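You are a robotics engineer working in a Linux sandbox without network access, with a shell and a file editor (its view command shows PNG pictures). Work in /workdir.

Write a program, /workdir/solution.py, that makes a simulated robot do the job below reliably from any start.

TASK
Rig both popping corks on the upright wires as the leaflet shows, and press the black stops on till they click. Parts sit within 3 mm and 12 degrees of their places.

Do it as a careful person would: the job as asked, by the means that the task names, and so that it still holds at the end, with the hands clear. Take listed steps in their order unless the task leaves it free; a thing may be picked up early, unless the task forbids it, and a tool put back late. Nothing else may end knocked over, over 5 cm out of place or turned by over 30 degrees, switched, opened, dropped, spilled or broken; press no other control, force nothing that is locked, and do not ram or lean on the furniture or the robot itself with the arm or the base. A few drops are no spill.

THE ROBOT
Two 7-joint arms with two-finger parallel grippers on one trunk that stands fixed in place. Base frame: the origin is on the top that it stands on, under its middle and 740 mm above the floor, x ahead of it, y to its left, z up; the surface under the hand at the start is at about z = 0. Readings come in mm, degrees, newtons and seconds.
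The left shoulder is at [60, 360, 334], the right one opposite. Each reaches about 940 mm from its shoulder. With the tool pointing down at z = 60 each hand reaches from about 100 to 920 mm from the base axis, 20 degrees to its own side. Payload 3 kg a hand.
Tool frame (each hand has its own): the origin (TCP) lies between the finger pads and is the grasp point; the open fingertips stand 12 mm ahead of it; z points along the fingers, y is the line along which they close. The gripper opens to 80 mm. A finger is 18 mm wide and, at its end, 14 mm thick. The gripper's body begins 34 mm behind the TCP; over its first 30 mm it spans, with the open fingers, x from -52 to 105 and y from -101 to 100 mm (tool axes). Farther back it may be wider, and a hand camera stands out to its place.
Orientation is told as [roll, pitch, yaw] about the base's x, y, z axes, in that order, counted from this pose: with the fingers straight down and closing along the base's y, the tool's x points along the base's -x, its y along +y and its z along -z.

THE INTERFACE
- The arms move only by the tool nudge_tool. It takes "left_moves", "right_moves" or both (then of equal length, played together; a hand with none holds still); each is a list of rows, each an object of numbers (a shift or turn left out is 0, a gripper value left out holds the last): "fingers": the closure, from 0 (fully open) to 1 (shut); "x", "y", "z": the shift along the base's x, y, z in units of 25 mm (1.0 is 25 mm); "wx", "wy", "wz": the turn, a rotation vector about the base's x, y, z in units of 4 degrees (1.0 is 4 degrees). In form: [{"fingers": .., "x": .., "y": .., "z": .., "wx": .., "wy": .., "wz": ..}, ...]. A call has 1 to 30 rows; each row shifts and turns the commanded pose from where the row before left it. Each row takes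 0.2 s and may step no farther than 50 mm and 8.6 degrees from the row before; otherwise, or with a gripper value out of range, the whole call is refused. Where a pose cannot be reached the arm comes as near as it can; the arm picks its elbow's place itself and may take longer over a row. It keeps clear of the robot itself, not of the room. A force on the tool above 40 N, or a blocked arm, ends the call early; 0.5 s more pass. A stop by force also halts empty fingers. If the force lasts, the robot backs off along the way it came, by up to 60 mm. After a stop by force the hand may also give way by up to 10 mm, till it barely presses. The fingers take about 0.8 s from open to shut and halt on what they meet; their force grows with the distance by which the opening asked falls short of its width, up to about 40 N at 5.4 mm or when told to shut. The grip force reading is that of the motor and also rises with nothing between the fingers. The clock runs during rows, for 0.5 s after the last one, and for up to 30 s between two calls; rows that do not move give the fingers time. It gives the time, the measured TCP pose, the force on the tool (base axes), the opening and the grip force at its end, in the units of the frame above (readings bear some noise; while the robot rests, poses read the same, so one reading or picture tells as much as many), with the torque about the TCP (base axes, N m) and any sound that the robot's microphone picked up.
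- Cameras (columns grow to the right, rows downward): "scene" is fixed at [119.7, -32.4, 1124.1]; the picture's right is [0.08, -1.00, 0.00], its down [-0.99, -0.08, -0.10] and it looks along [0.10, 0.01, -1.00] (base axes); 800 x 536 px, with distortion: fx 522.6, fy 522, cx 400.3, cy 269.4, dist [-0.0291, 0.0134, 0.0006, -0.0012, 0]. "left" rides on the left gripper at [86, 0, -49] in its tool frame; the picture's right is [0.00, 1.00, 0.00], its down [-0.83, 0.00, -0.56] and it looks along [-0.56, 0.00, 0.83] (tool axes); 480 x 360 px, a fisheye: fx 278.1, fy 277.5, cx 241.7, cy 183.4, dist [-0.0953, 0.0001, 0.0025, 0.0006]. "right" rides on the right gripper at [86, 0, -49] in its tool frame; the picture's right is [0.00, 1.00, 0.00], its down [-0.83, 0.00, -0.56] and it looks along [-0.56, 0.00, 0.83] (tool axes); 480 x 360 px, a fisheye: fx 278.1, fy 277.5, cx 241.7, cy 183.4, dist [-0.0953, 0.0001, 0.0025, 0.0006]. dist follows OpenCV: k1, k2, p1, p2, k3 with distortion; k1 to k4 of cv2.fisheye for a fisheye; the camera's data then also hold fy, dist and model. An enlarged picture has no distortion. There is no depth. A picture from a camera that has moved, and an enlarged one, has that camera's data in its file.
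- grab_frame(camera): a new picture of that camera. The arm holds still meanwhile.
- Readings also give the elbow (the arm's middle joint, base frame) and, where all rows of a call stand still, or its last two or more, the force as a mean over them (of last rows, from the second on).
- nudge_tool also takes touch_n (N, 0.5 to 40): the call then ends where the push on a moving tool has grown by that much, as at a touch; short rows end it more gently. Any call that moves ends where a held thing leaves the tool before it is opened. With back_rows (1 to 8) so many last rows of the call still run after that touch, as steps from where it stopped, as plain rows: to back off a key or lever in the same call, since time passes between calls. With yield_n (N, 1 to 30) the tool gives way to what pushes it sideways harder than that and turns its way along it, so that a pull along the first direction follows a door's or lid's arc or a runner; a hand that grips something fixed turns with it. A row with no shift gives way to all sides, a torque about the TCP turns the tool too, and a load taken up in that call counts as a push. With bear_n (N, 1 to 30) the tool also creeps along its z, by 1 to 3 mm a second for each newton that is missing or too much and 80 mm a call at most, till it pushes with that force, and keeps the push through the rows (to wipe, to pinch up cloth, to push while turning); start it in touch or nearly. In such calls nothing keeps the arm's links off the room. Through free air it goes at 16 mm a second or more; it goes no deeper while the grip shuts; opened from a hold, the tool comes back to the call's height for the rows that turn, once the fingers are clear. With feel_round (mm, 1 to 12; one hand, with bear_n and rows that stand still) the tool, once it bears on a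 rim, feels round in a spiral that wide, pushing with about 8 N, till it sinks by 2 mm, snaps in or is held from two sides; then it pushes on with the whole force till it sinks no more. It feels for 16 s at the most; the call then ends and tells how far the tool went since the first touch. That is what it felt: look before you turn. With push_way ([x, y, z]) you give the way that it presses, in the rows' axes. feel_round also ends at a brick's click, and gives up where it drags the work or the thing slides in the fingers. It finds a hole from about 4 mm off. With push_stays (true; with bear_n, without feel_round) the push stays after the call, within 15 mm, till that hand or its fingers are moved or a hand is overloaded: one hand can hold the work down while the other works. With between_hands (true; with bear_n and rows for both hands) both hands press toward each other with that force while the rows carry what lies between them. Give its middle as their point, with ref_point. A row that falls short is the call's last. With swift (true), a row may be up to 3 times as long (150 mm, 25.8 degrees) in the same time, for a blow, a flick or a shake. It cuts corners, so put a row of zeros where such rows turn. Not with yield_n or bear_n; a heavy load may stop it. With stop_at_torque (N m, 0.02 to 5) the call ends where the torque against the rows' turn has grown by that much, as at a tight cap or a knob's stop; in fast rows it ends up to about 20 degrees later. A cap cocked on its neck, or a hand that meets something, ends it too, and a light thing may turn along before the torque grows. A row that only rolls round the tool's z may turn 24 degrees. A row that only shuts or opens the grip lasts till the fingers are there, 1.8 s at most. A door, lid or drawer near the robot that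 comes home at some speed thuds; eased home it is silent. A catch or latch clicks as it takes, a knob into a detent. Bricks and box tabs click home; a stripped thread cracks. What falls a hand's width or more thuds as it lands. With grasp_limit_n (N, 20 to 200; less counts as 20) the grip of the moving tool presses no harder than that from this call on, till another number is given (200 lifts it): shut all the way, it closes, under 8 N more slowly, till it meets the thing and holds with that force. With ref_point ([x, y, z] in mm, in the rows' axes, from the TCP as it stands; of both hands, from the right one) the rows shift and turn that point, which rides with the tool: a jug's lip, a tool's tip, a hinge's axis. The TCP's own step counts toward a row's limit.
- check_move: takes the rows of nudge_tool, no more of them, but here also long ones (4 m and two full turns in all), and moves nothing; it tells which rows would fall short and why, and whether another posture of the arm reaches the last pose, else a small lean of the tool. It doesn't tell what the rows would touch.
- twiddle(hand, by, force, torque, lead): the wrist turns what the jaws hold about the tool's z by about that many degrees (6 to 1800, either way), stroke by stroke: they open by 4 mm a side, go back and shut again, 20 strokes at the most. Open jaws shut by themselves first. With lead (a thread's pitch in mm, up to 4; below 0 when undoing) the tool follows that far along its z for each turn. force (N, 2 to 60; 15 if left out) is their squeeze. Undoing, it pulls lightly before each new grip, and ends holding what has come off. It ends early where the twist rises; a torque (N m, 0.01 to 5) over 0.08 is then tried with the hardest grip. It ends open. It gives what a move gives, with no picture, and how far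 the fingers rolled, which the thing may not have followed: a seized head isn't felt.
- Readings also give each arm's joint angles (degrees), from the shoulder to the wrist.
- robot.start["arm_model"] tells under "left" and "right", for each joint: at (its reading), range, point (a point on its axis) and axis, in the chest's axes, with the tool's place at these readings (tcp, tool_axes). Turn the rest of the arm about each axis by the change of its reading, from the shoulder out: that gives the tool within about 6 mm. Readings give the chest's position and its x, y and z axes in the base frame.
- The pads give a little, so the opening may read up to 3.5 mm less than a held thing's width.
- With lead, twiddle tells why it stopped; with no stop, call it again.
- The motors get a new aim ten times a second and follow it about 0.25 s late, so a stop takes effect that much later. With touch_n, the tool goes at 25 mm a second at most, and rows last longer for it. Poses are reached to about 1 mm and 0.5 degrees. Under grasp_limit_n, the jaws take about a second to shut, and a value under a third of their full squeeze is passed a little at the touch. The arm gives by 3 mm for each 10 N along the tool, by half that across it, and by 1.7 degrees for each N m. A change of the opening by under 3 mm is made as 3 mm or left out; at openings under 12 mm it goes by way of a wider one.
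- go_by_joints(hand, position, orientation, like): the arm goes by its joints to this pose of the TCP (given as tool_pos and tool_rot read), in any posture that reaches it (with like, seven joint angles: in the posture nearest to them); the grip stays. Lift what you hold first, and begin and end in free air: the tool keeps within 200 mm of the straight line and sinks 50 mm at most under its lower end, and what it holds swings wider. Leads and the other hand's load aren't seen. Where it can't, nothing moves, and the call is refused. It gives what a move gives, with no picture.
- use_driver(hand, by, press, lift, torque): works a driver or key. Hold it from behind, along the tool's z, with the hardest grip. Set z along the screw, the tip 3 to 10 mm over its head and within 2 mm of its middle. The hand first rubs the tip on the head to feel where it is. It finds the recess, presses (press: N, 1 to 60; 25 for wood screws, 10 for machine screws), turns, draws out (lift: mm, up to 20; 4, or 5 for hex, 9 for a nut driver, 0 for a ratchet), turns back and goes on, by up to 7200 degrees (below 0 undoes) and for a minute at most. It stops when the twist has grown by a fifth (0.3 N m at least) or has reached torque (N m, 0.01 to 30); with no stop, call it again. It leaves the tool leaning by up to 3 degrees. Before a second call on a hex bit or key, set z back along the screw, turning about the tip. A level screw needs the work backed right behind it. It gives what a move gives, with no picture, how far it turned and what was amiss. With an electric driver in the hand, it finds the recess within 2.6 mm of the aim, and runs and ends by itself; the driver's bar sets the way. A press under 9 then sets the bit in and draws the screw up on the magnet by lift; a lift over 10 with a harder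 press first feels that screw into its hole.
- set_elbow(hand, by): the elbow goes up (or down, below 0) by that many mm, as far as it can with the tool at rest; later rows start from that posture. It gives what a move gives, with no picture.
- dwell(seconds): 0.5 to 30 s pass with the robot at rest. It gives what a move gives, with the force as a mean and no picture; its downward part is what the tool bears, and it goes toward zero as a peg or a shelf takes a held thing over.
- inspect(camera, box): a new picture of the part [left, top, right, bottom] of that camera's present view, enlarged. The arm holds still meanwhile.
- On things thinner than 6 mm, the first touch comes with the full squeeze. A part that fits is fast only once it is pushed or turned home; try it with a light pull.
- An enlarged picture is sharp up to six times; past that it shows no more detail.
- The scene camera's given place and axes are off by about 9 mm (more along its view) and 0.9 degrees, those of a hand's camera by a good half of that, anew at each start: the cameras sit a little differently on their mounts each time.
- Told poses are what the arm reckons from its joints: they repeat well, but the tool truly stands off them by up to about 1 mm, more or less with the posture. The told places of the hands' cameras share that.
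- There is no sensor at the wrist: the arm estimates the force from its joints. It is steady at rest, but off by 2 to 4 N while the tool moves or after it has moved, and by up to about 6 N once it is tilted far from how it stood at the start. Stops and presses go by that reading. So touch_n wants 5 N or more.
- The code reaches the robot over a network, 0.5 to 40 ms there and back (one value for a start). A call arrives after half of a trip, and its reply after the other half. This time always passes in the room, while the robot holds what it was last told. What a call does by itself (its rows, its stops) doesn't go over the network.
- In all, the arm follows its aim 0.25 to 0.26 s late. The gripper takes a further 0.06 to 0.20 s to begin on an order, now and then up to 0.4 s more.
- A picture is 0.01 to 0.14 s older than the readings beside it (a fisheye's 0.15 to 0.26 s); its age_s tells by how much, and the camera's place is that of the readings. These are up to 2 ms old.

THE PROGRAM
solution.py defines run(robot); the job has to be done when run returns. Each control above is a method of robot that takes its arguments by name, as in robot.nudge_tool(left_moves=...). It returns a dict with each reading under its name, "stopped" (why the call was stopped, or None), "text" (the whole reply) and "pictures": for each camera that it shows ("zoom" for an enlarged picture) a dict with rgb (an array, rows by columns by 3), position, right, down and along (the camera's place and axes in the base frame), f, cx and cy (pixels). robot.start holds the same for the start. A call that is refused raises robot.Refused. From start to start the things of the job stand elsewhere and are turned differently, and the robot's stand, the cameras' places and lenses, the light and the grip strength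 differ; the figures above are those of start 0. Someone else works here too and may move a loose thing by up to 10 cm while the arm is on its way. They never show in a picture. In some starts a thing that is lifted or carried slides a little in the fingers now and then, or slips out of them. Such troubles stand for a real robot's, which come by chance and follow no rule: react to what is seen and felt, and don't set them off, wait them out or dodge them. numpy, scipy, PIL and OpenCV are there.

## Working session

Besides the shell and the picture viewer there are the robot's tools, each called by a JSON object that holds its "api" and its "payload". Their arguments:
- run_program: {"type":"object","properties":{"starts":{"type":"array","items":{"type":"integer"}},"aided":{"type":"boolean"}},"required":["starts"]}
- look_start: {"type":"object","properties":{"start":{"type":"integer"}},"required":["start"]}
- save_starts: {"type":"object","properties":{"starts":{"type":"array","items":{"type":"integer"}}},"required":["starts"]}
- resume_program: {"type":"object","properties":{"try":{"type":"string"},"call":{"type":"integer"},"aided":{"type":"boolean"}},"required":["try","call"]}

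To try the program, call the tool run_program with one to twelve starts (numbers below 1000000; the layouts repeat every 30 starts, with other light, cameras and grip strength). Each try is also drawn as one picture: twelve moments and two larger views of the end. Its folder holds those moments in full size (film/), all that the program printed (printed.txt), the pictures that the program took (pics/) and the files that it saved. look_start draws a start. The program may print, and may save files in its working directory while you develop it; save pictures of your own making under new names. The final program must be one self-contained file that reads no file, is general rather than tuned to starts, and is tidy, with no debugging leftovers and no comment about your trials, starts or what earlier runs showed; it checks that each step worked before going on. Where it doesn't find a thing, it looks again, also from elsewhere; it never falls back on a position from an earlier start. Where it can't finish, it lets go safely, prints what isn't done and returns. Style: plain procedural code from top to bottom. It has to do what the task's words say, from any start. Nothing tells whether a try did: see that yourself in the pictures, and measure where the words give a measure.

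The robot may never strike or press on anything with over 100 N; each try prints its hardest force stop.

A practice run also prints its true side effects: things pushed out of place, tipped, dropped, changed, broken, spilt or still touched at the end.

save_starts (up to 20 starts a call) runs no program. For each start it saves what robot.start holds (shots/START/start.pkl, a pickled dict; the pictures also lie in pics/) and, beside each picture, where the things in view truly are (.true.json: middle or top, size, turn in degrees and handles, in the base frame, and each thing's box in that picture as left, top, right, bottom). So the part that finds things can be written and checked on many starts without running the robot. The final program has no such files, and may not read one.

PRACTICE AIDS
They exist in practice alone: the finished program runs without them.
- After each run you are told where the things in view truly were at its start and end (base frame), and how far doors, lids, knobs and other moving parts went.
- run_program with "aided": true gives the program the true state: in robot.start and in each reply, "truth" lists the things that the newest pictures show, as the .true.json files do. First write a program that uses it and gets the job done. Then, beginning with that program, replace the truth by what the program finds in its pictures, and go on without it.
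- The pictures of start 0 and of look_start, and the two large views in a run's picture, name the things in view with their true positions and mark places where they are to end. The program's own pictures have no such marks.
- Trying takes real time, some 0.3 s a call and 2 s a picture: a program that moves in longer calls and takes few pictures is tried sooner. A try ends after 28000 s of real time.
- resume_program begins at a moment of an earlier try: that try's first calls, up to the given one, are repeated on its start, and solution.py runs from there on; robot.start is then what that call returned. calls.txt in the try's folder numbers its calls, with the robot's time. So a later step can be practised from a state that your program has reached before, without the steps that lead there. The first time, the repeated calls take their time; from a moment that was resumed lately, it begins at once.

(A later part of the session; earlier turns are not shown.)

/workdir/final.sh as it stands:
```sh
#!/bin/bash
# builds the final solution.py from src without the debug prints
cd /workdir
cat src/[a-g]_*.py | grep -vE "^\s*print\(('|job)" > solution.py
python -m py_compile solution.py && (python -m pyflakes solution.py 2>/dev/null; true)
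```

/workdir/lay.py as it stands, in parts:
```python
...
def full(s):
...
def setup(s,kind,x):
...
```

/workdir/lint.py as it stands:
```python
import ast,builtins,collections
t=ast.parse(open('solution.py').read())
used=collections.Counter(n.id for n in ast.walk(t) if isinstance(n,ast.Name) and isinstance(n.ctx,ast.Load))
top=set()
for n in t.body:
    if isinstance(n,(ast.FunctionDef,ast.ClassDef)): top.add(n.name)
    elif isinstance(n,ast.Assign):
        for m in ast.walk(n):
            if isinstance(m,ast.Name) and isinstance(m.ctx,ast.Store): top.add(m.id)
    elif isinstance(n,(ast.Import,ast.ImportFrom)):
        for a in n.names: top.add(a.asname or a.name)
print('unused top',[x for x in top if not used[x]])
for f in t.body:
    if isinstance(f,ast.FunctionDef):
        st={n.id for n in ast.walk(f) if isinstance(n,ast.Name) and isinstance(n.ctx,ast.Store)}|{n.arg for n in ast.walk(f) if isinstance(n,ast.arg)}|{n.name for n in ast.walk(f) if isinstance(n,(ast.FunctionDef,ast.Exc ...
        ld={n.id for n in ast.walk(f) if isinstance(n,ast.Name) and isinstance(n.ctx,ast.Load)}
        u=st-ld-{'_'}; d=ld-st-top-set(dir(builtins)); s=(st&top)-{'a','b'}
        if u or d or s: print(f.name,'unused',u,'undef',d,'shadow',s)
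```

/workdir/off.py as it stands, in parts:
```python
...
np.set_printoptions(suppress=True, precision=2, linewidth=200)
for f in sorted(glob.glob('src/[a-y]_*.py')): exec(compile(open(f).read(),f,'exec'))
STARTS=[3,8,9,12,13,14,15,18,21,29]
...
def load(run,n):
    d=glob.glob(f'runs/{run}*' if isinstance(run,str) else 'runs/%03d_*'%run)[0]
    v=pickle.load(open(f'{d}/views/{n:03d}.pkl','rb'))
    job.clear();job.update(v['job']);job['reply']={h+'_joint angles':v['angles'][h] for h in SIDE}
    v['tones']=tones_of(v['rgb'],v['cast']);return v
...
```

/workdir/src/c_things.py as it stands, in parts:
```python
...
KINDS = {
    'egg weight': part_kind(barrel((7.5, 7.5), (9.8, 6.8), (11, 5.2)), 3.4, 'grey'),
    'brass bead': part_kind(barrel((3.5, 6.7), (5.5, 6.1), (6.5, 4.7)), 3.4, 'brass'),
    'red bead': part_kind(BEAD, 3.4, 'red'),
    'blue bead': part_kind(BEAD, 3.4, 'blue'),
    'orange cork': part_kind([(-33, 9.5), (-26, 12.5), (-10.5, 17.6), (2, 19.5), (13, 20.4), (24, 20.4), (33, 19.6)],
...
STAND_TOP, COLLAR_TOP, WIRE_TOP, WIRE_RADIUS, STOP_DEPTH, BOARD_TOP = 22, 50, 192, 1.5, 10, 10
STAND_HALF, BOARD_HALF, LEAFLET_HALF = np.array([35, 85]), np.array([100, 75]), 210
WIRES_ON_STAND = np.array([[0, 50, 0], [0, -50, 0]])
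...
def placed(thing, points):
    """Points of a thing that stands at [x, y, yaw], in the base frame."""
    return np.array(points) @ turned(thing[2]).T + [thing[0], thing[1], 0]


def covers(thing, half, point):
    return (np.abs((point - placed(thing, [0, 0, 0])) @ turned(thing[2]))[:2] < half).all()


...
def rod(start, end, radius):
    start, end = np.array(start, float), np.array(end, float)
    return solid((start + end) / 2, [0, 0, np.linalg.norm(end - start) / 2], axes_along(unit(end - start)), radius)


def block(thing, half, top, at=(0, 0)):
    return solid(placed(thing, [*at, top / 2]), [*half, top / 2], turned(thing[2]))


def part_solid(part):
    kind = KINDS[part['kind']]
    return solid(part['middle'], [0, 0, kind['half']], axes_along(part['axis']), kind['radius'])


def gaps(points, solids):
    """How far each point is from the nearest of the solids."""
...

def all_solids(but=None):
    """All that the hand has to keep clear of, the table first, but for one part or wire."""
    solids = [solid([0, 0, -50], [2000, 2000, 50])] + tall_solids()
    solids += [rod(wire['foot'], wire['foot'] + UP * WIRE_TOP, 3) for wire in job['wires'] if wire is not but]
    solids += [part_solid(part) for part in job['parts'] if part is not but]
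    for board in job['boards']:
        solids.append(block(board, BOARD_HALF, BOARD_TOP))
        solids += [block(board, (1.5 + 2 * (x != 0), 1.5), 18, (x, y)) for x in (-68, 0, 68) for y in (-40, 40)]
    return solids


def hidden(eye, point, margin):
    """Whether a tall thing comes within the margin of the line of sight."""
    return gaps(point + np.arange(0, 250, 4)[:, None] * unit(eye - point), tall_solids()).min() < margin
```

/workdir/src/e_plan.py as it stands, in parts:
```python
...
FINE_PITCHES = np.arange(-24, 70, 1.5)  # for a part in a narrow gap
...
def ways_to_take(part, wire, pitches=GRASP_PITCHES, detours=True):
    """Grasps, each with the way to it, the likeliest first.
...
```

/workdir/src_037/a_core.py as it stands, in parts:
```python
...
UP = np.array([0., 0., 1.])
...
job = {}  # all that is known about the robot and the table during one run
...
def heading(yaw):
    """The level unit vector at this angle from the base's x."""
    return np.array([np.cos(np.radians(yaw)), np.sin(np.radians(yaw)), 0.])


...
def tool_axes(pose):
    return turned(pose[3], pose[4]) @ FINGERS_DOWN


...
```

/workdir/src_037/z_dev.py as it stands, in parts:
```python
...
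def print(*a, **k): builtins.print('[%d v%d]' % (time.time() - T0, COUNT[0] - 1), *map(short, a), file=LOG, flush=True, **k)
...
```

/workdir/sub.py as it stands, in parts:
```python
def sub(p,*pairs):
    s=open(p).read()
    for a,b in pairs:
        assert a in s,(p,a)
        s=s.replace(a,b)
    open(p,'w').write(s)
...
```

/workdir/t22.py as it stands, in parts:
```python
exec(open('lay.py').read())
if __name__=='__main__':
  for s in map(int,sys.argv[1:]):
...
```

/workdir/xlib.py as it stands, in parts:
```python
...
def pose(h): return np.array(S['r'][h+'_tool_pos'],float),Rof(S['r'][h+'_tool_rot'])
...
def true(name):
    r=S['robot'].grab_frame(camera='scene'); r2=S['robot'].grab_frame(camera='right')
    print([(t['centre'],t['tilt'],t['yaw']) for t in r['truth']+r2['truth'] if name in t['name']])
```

```bash
cd /workdir && python - <<'EOF'
from PIL import Image, ImageDraw
import glob, json
S=[3002,3034,3068,3101,3138,3171,3209,3212,3246,3283,3317,3356]
m=Image.new('RGB',(4*400,3*400))
for k,s in enumerate(S):
    f=sorted(glob.glob(f'runs/042_start{s}/film/*.png'))[-1]
    a=Image.open(f).convert('RGB'); w,h=a.size
    b=a.crop((int(w*.33),int(h*.25),int(w*.33)+200,int(h*.25)+200)).resize((400,400),Image.LANCZOS)
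    ImageDraw.Draw(b).text((4,4),str(s),fill=(255,255,0))
    m.paste(b,(k%4*400,k//4*400))
m.save('v/ends042.png')
for s in (8,4):
    for c in ('scene','left','right'):
        for t in json.load(open(f'shots/{s}/pics/000_{c}.true.json'))['things']:
            if 'board' in t['name']: print(s,c,t['name'],t['centre'],t['yaw'])
EOF
```

```text
8 scene cork peg board [380.0, 175.0, 9.0] -90.0
8 scene bead peg board [395.0, -315.0, 9.0] -127.0
8 left cork peg board [380.0, 175.0, 9.0] -90.0
8 left bead peg board [395.0, -315.0, 9.0] -127.0
8 right cork peg board [380.0, 175.0, 9.0] -90.0
8 right bead peg board [395.0, -315.0, 9.0] -127.0
4 scene bead peg board [384.0, -272.0, 9.0] -89.0
4 scene cork peg board [273.0, 151.0, 9.0] -116.0
4 left bead peg board [384.0, -272.0, 9.0] -89.0
4 left cork peg board [273.0, 151.0, 9.0] -116.0
4 right bead peg board [384.0, -272.0, 9.0] -89.0
4 right cork peg board [273.0, 151.0, 9.0] -116.0
```

View /workdir/v/ends042.png

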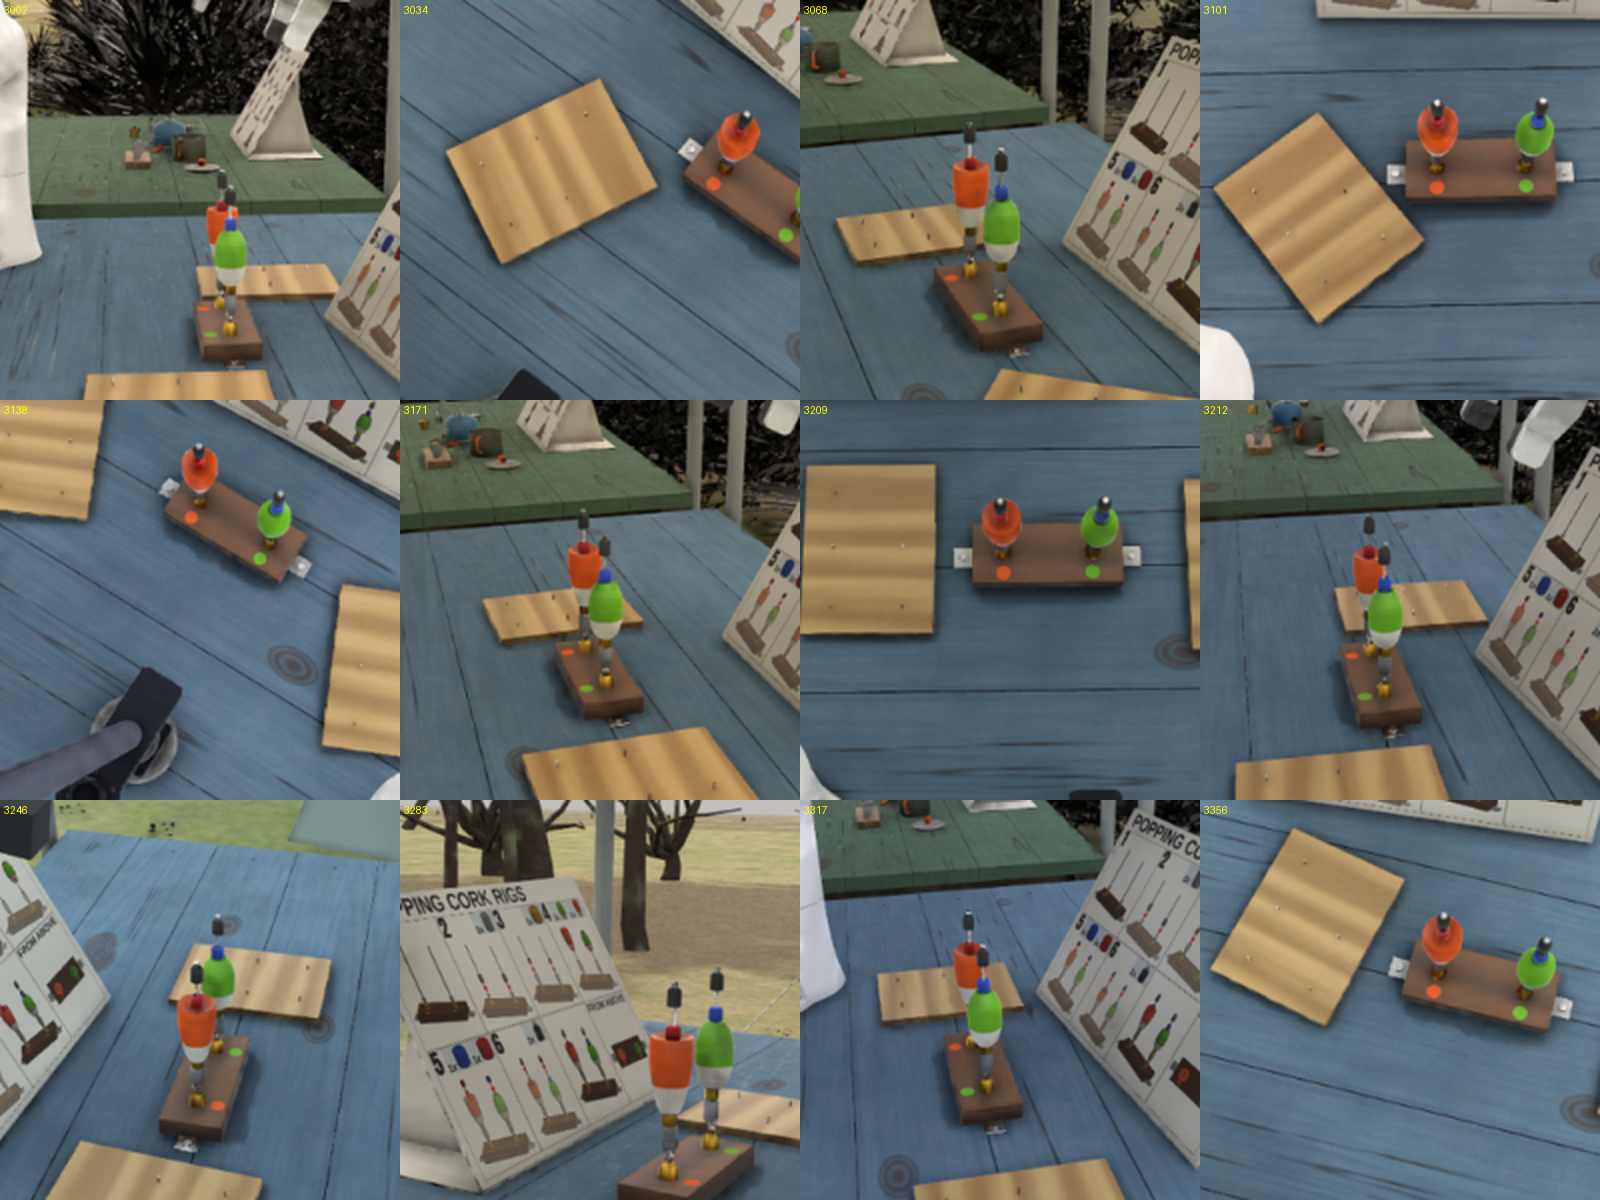

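View /workdir/runs/042_start3034/film.png

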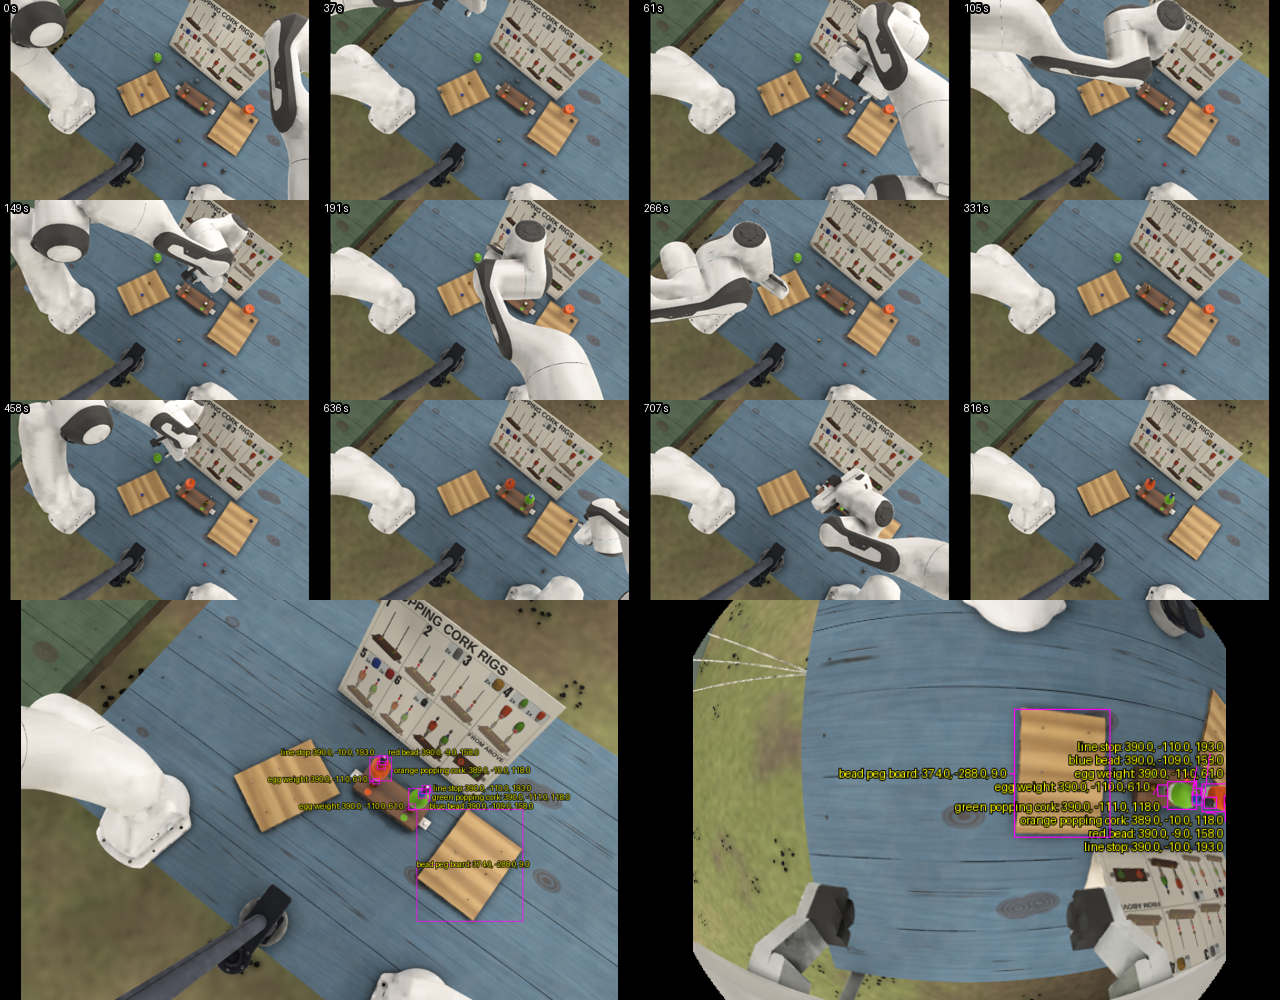

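```bash
cd /workdir && ls runs/042_start3034/film; python - <<'EOF'
from PIL import Image, ImageDraw
import glob
fs=sorted(glob.glob('runs/042_start3034/film/*.png'))
m=Image.new('RGB',(4*400,400))
for k,f in enumerate([fs[0],fs[8],fs[9],fs[11]]):
    a=Image.open(f).convert('RGB')
    b=a.crop((400,170,560,330)).resize((400,400),Image.LANCZOS)
    d=ImageDraw.Draw(b); d.text((4,4),f[-12:],fill=(255,255,0))
    for g in range(0,400,50): d.line((g,0,g,400),fill=(255,0,255)); d.line((0,g,400,g),fill=(255,0,255))
    m.paste(b,(k*400,0))
m.save('v/board3034.png')
EOF
awk '$2>560 && $2<760' runs/042_start3034/calls.txt | awk '{printf "%s:%s:%s ", $1,$2,substr($4,1,4)}'; echo; ls runs/042_start3034/pics | grep png | tail -45 | tr '\n' ' '
```

```text
00_0s.png
01_37s.png
02_61s.png
03_105s.png
04_149s.png
05_191s.png
06_266s.png
07_331s.png
08_458s.png
09_636s.png
10_707s.png
11_816s.png
403:560.6:nudg 404:560.6:chec 405:564.7:nudg 406:565.9:nudg 407:565.9:insp 408:566.0:insp 409:566.1:chec 410:570.7:nudg 411:572.9:chec 412:579.1:nudg 413:580.4:nudg 414:580.4:insp 415:582.8:nudg 416:584.0:nudg 417:585.1:nudg 418:587.0:nudg 419:588.2:nudg 420:589.9:nudg 421:589.9:insp 422:590.1:chec 423:595.7:nudg 424:596.8:nudg 425:596.8:insp 426:599.0:nudg 427:599.0:insp 428:599.0:insp 429:600.9:nudg 430:602.4:nudg 431:603.5:nudg 432:604.6:nudg 433:607.2:nudg 434:608.1:nudg 435:610.2:nudg 436:610.3:chec 437:615.4:nudg 438:615.5:chec 439:619.2:nudg 440:619.9:nudg 441:619.9:insp 442:620.0:chec 443:622.9:nudg 444:623.6:nudg 445:623.7:insp 446:624.2:insp 447:624.4:chec 448:627.6:nudg 449:629.8:chec 450:635.7:nudg 451:637.0:nudg 452:637.0:insp 453:639.6:nudg 454:640.7:nudg 455:642.7:nudg 456:648.2:nudg 457:649.9:nudg 458:649.9:insp 459:650.8:insp 460:652.8:chec 461:653.9:nudg 462:657.4:nudg 463:658.3:nudg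 464:660.5:nudg 465:660.5:chec 466:666.2:nudg 467:666.3:chec 468:669.0:nudg 469:670.3:nudg 470:670.4:insp 471:670.9:insp 472:671.1:chec 473:674.3:nudg 474:676.5:chec 475:682.5:nudg 476:683.8:nudg 477:683.8:insp 478:686.4:nudg 479:687.5:nudg 480:688.6:nudg 481:690.6:nudg 482:691.7:nudg 483:693.4:nudg 484:693.5:insp 485:694.0:chec 486:700.6:nudg 487:707.1:nudg 488:708.2:nudg 489:709.4:nudg 490:709.4:insp 491:711.1:nudg 492:711.1:insp 493:711.2:insp 494:713.1:nudg 495:714.6:nudg 496:715.7:nudg 497:716.8:nudg 498:718.8:nudg 499:720.1:nudg 500:721.1:nudg 501:723.2:nudg 502:723.2:chec 503:727.2:nudg 504:728.5:nudg 505:728.5:insp 506:728.6:chec 507:732.3:nudg 508:733.0:nudg 509:733.1:insp 510:733.3:insp 511:733.6:chec 512:736.7:nudg 513:737.8:nudg 514:739.4:go_b 515:741.7:chec 516:743.5:chec 517:744.3:chec 518:748.6:nudg 519:750.4:nudg 520:750.4:insp 521:752.9:nudg 522:754.0:nudg 523:756.2:nudg 524:757.1:nudg 525:758.8:nudg 526:758.9:insp 527:759.4:chec 
371_zoom.png 372_zoom.png 379_zoom.png 386_zoom.png 390_zoom.png 392_zoom.png 393_zoom.png 409_zoom.png 413_zoom.png 414_zoom.png 421_zoom.png 428_zoom.png 432_zoom.png 435_zoom.png 436_zoom.png 446_zoom.png 452_zoom.png 453_zoom.png 460_zoom.png 467_zoom.png 471_zoom.png 473_zoom.png 474_zoom.png 488_zoom.png 492_zoom.png 493_zoom.png 500_zoom.png 506_zoom.png 507_zoom.png 519_zoom.png 520_zoom.png 526_zoom.png 533_zoom.png 540_zoom.png 542_zoom.png 543_zoom.png 555_zoom.png 559_zoom.png 560_zoom.png 571_zoom.png 577_zoom.png 582_zoom.png 584_zoom.png 585_zoom.png 599_zoom.png 
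```

View /workdir/v/board3034.png

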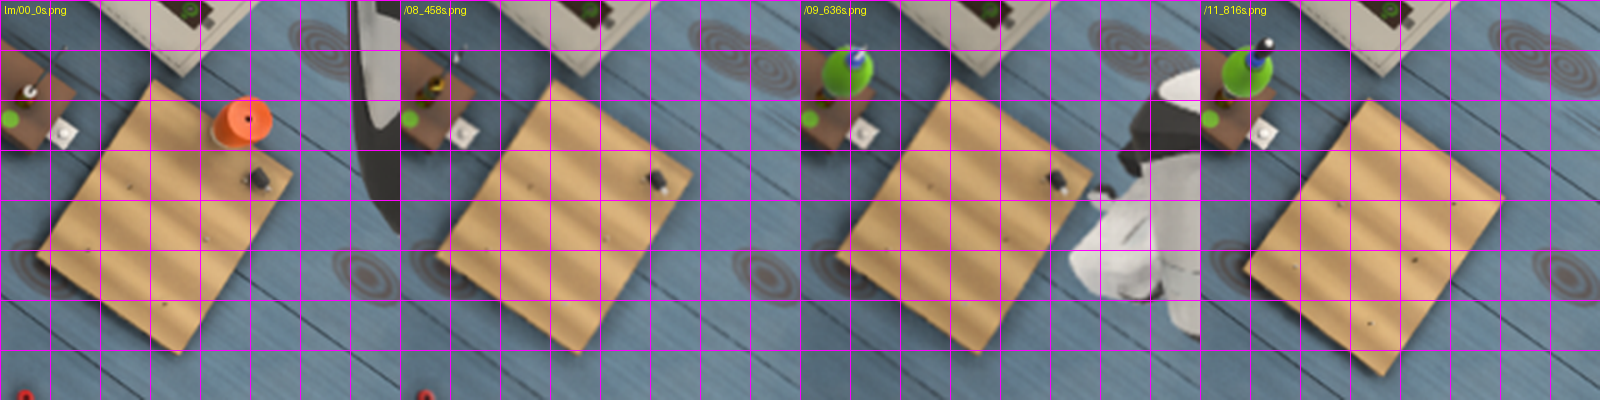

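```bash
cd /workdir && python - <<'EOF'
from PIL import Image, ImageDraw
m=Image.new('RGB',(4*400,2*300))
for k,n in enumerate([492,493,500,506,507,519,520,526]):
    a=Image.open(f'runs/042_start3034/pics/{n}_zoom.png').convert('RGB').resize((400,300))
    ImageDraw.Draw(a).text((4,4),str(n),fill=(255,255,0)); m.paste(a,(k%4*400,k//4*300))
m.save('v/pick3034.png')
EOF
cat > solution.py <<'EOF'
def run(robot):
    print(robot.start['text'])
    robot.grab_frame(camera='scene')
EOF
```

```text
(no output)
```

View /workdir/v/pick3034.png

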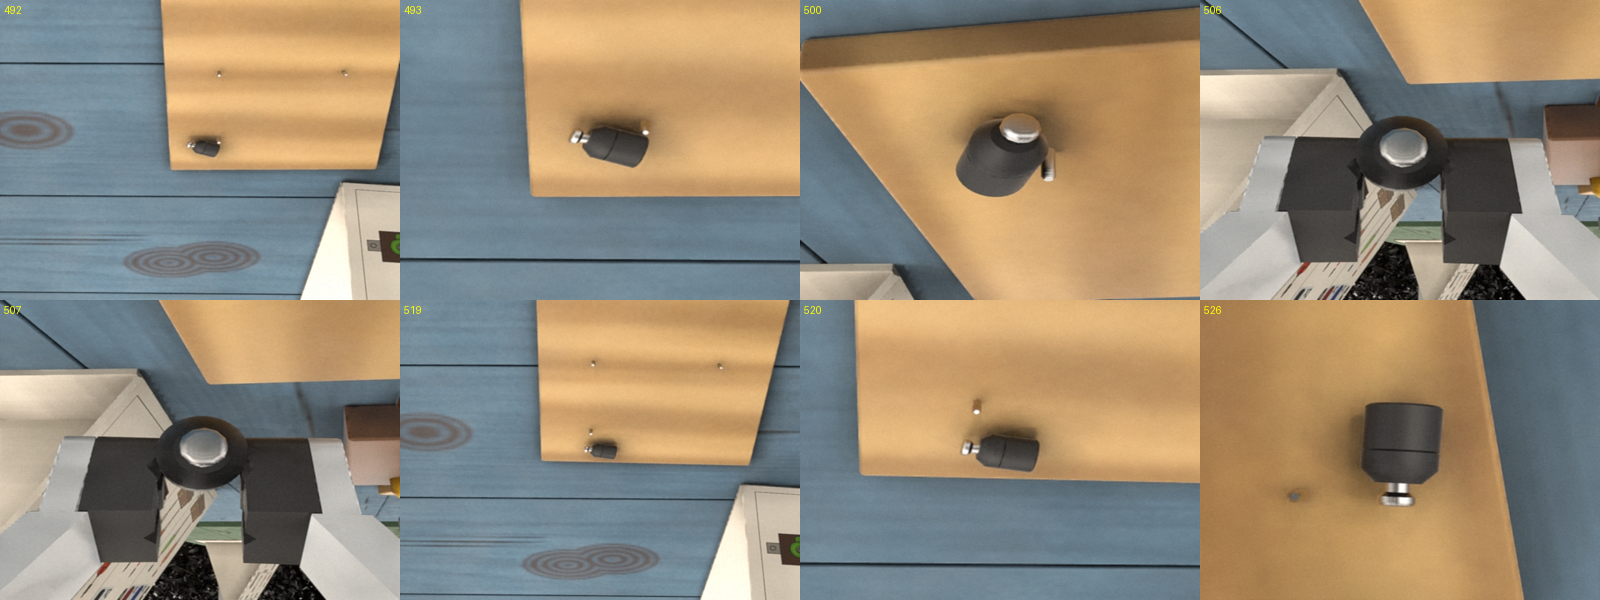

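{"api": "resume_program", "payload": {"try": "042_start3034", "call": 456, "aided": true}}

```text
start 3034: the program ran to its end; ended at 648 s after 1 calls; force stops 0; side effects: pc board b is still touched; pc stop0 is still touched; picture: runs/043_start3034/film.png
truly, at the start (base frame, mm): egg weight middle [210.0, 235.0, 21.0], turned -63.0 degrees; brass bead middle [191.0, -111.0, 7.0], turned -106.0 degrees; orange popping cork middle [475.0, -274.0, 43.0], turned 90.0 degrees; red bead middle [175.0, -260.0, 7.0], turned -173.0 degrees; egg weight middle [468.0, -17.0, 11.0], turned -121.0 degrees; brass bead middle [321.0, 154.0, 17.0], turned -3.0 degrees; green popping cork middle [441.0, 196.0, 33.0], turned 37.0 degrees; blue bead middle [258.0, 146.0, 17.0], turned 55.0 degrees; line stop middle [458.0, -324.0, 17.0], turned -112.0 degrees; line stop middle [201.0, -341.0, 7.0], turned -7.0 degrees; cork leaflet middle [617.0, -17.0, 133.0], turned -95.0 degrees; bead peg board middle [384.0, -272.0, 9.0], turned -89.0 degrees
truly, at the end (base frame, mm): egg weight middle [390.0, -11.0, 61.0], turned -58.0 degrees; orange popping cork middle [389.0, -10.0, 118.0], turned 86.0 degrees; red bead middle [390.0, -9.0, 158.0], turned 179.0 degrees; egg weight middle [390.0, -110.0, 61.0], turned -98.0 degrees; brass bead middle [391.0, -10.0, 79.0], turned 4.0 degrees; green popping cork middle [390.0, -111.0, 118.0], turned 40.0 degrees; blue bead middle [390.0, -109.0, 158.0], turned 68.0 degrees; line stop middle [456.0, -323.0, 17.0], turned 161.0 degrees; line stop middle [201.0, -341.0, 7.0], turned -7.0 degrees; bead peg board middle [386.0, -273.0, 9.0], turned -89.0 degrees; cork leaflet middle [617.0, -17.0,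 133.0], turned -95.0 degrees
clock: 648.2
left_tool_pos: [399.5, 450.1, 400.5]
left_tool_rot: [0.3, 25.0, 0.1]
left_force: [-1.2, -0.6, -0.6]
left_mean force: [-1.14, -0.63, -0.74]
left_torque: [0.13, -0.09, -0.14]
left_grip_width: 24.9
left_grasp_force: 0.0
left_joint angles: [1.1, -21.2, -11.1, 127.9, -7.9, 97.8, -7.7]
left_elbow: [20.8, 377.0, 658.1]
right_tool_pos: [455.9, -318.9, 26.0]
right_tool_rot: [0.1, -24.8, 80.0]
right_force: [-2.7, 0.5, 1.8]
right_mean force: [-2.68, 0.48, 1.93]
right_torque: [0.03, -0.3, -0.11]
right_grip_width: 13.6
right_grasp_force: 30.1
right_joint angles: [126.4, -31.9, -131.0, 154.3, 21.1, 3.5, -110.4]
right_elbow: [236.1, -494.0, 574.0]
right joints allow a turn about the tool's z of: [260.0, -170.0]
chest position: [-0.0, 0.0, 333.8]
chest axes: [[1.0, 0.0, 0.0], [0.0, 1.0, 0.0], [0.0, 0.0, 1.0]]
```

```bash
cd /workdir && cp solution_042.py.bak solution.py && md5sum solution.py
```

```text
338623001246a423799ac434bcc0e38c  solution.py
```

```bash
cd /workdir && md5sum solution.py solution_042.py.bak && grep -n "1.5), 18" src/*.py && cat > t50.py <<'EOF'
exec(open('lay.py').read())
import inspect
text=open(glob.glob('src/b_*.py')[0]).read() if False else ''.join(open(f).read() for f in sorted(glob.glob('src/[a-y]_*.py')))
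i=text.index('def all_solids');j=text.index('def hidden')
base=text[i:j]
def peg(h): exec(base.replace('1.5), 18,','1.5), %s,'%h),globals())
def true_gap(pose,width,opening,board):
    # solid fingertips (to z=12) swept from open to shut against 3 mm pegs, 18 high
    P=np.array([(x,s*y,z) for x in np.arange(-9,9.1,1.5) for y in np.arange(width/2,opening/2+14,1.5) for z in (12,9,6,3,0) for s in (1,-1)])
    S=[rod(p,p+18*UP,1.5) for p in placed(board,[(x,y,0) for x in (-68,0,68) for y in (-40,40)])]
    return gaps(pose[:3]+P@tool_axes(pose).T,S).min()
if __name__=='__main__':
  for h in (18,21,22,23):
    peg(h)
    part=setup(4,'black stop',458)
    board=[b for b in job['boards'] if covers(b,BOARD_HALF,part['middle'])][0]
    out=[(g['hand'][0],*g['pose'][3:].round(),g['slide'],round(g['room'],1),g['square'],round(true_gap(g['pose'],g['width'],g['opening'],board),1)) for g,w in itertools.islice(ways_to_take(part,job['wires'][0]),6)]
    print(h,part['middle'],part['axis'],board)
    for o in out: print('   ',*o)
EOF
OMP_NUM_THREADS=1 timeout 500 python t50.py
```

```text
338623001246a423799ac434bcc0e38c  solution.py
338623001246a423799ac434bcc0e38c  solution_042.py.bak
src/c_things.py:143:        solids += [block(board, (1.5 + 2 * (x != 0), 1.5), 18, (x, y)) for x in (-68, 0, 68) for y in (-40, 40)]
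18 [ 458. -324.   17.] [-0.37 -0.93  0.  ] [ 384. -272.    1.]
    r -112.0 40.0 2 4.2 True 0.0
    r -106.0 40.0 2 4.5 True 0.0
    r -112.0 30.0 0 3.2 True 0.0
    r -112.0 54.0 4.5 5.0 True 0.7
    r -112.0 50.0 4.5 5.4 True 1.1
    r -112.0 40.0 2 4.2 True 0.0
21 [ 458. -324.   17.] [-0.37 -0.93  0.  ] [ 384. -272.    1.]
    r -112.0 54.0 4.5 3.1 True 0.7
    r 80.0 0.0 -4.5 2.6 True 3.1
    r -106.0 54.0 4.5 3.6 True 1.6
    r -112.0 50.0 4.5 2.9 True 1.1
    r -100.0 54.0 4.5 4.2 True 2.3
    r 74.0 0.0 -4.5 1.5 True 2.3
22 [ 458. -324.   17.] [-0.37 -0.93  0.  ] [ 384. -272.    1.]
    r 80.0 0.0 -4.5 2.6 True 3.1
    r 74.0 0.0 -4.5 1.5 True 2.3
    r 80.0 -12.0 -4.5 1.8 True 0.8
    r 74.0 -12.0 -4.5 0.8 True 0.0
    r -112.0 54.0 4.5 2.2 True 0.7
    r -106.0 54.0 4.5 2.8 True 1.6
23 [ 458. -324.   17.] [-0.37 -0.93  0.  ] [ 384. -272.    1.]
    r 80.0 0.0 -4.5 2.6 True 3.1
    r 74.0 0.0 -4.5 1.5 True 2.3
    r 80.0 -12.0 -4.5 1.8 True 0.8
    r 74.0 -12.0 -4.5 0.8 True 0.0
    r 80.0 -12.0 -4.5 1.8 True 0.8
    r 74.0 -12.0 -4.5 0.8 True 0.0
```

```bash
cd /workdir && cat > t51.py <<'EOF'
exec(open('t50.py').read().split("if __name__")[0])
rng=np.random.default_rng(int(sys.argv[1]));t0=time.time();res=[]
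while time.time()-t0<480:
    s=int(rng.integers(30));full(s)
    if not job['boards']: continue
    board=job['boards'][rng.integers(len(job['boards']))]
    kind=rng.choice(['black stop','black stop','black stop','red bead','brass bead','egg weight']);K=KINDS[kind]
    lying=kind=='black stop' or rng.random()<.3
    pegp=placed(board,[rng.choice([-68,0,68]),rng.choice([-40,40]),0])
    axis=heading(rng.uniform(0,360)) if lying else UP
    part={'kind':str(kind),'middle':pegp+rng.uniform(8,18)*heading(rng.uniform(0,360))+UP*(10+(K['radius'] if lying else K['half'])),'axis':axis,'score':1}
    if gaps(pegp+UP*15,[part_solid(part)])<1.6: continue
    job['parts']=[p for p in job['parts'] if np.linalg.norm((p['middle']-part['middle'])[:2])>50]+[part]
    row=[]
    for h in (18,22):
        peg(h)
        g,w=next(itertools.chain(ways_to_take(part,job['wires'][0]),ways_to_take(part,job['wires'][0],FINE_PITCHES)),(None,None))
        row+= [np.nan,np.nan] if g is None else [true_gap(g['pose'],g['width'],g['opening'],board),g['square']]
    res.append(row)
    if np.isnan(row).any() or row[2]<.3: print(s,kind,lying,part['middle'],np.round(row,1),flush=True)
R=np.array(res,float)
print(len(R),'cases')
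for k,h in ((0,18),(2,22)): print(h,'none',np.isnan(R[:,k]).sum(),'gap<0.3',(R[:,k]<.3).sum(),'gap<1',(R[:,k]<1).sum(),'not square',(R[:,k+1]==0).sum())
EOF
export OMP_NUM_THREADS=1; timeout 570 python t51.py 1 > v/t51a.txt 2>&1 & timeout 570 python t51.py 2 > v/t51b.txt 2>&1; wait; tail -15 v/t51a.txt; tail -15 v/t51b.txt
```

```text
13 black stop True [244.44 270.14  16.45] [0. 1. 0. 1.]
83 cases
18 none 0 gap<0.3 11 gap<1 18 not square 18
22 none 0 gap<0.3 1 gap<1 1 not square 25
2 black stop True [ 179.08 -247.67   16.45] [ 0.  1. nan nan]
10 egg weight True [ 217.52 -277.02   17.5 ] [0. 1. 0. 1.]
74 cases
18 none 0 gap<0.3 10 gap<1 16 not square 5
22 none 1 gap<0.3 1 gap<1 1 not square 12
```

```bash
cd /workdir && cp -r src src_042 && python - <<'EOF'
from sub import sub
sub('src/c_things.py',
 ("        solids += [block(board, (1.5 + 2 * (x != 0), 1.5), 18, (x, y)) for x in (-68, 0, 68) for y in (-40, 40)]",
  "        solids += [block(board, (1.5 + 2 * (x != 0), 1.5), PEG_TOP, (x, y)) for x in (-68, 0, 68) for y in (-40, 40)]"),
 ("STAND_HALF, BOARD_HALF, LEAFLET_HALF =", "PEG_TOP = 18 + 4  # with a margin, so that the fingertips don't catch a peg and drag its board\nSTAND_HALF, BOARD_HALF, LEAFLET_HALF ="))
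EOF
cat > t52.py <<'EOF'
exec(open('lay.py').read())
n=0
for s in range(int(sys.argv[1]),30,2):
    full(s)
    pegs=np.concatenate([placed(b,[(x,y,0) for x in (-68,0,68) for y in (-40,40)]) for b in job['boards']] or [np.zeros((0,3))])
    cases=[(p['kind'],p['middle'][0]) for p in job['parts'] if len(pegs) and np.linalg.norm((pegs-p['middle'])[:,:2],axis=1).min()<70]
    for kind,x in cases:
        part=setup(s,kind,x);n+=1;out=[]
        for PEG_TOP in (18,22):
            g,w=next(itertools.chain(ways_to_take(part,job['wires'][0]),ways_to_take(part,job['wires'][0],FINE_PITCHES)),(None,None))
            out.append('NONE' if g is None else '%s %s sq %s'%(g['hand'][0],g['pose'][3:].round(),g['square']))
        if out[0]!=out[1] or 'NONE' in out: print(s,kind,x,*out,sep=' | ',flush=True)
print(n,'parts checked')
EOF
export OMP_NUM_THREADS=1; timeout 560 python t52.py 0 > v/t52a.txt 2>&1 & timeout 560 python t52.py 1 > v/t52b.txt 2>&1; wait; cat v/t52a.txt v/t52b.txt; ./final.sh && python lint.py | grep -v shadow; diff solution.py solution_042.py.bak; awk 'length>120' solution.py | wc -l; md5sum solution.py
```

```text
2 | egg weight | 383.0 | l [-20.  30.] sq True | l [-15.  30.] sq True
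4 | blue bead | 258.0 | l [-25.  30.] sq True | l [-35.  30.] sq True
4 | black stop | 458.0 | r [-112.   40.] sq True | r [80.  0.] sq True
20 | blue bead | 324.0 | l [-20.  30.] sq True | l [-45.  30.] sq True
24 parts checked
11 | red bead | 267.0 | r [60. 30.] sq True | r [80. 30.] sq True
17 | egg weight | 229.0 | l [15. 40.] sq True | l [45. 40.] sq True
25 | egg weight | 324.0 | l [10. 30.] sq True | l [15. 30.] sq True
38 parts checked
unused top ['run']
374d373
< PEG_TOP = 18 + 4  # with a margin, so that the fingertips don't catch a peg and drag its board
467c466
<         solids += [block(board, (1.5 + 2 * (x != 0), 1.5), PEG_TOP, (x, y)) for x in (-68, 0, 68) for y in (-40, 40)]
---
>         solids += [block(board, (1.5 + 2 * (x != 0), 1.5), 18, (x, y)) for x in (-68, 0, 68) for y in (-40, 40)]
0
e2ec6f9b822c542fb865108352005c16  solution.py
```

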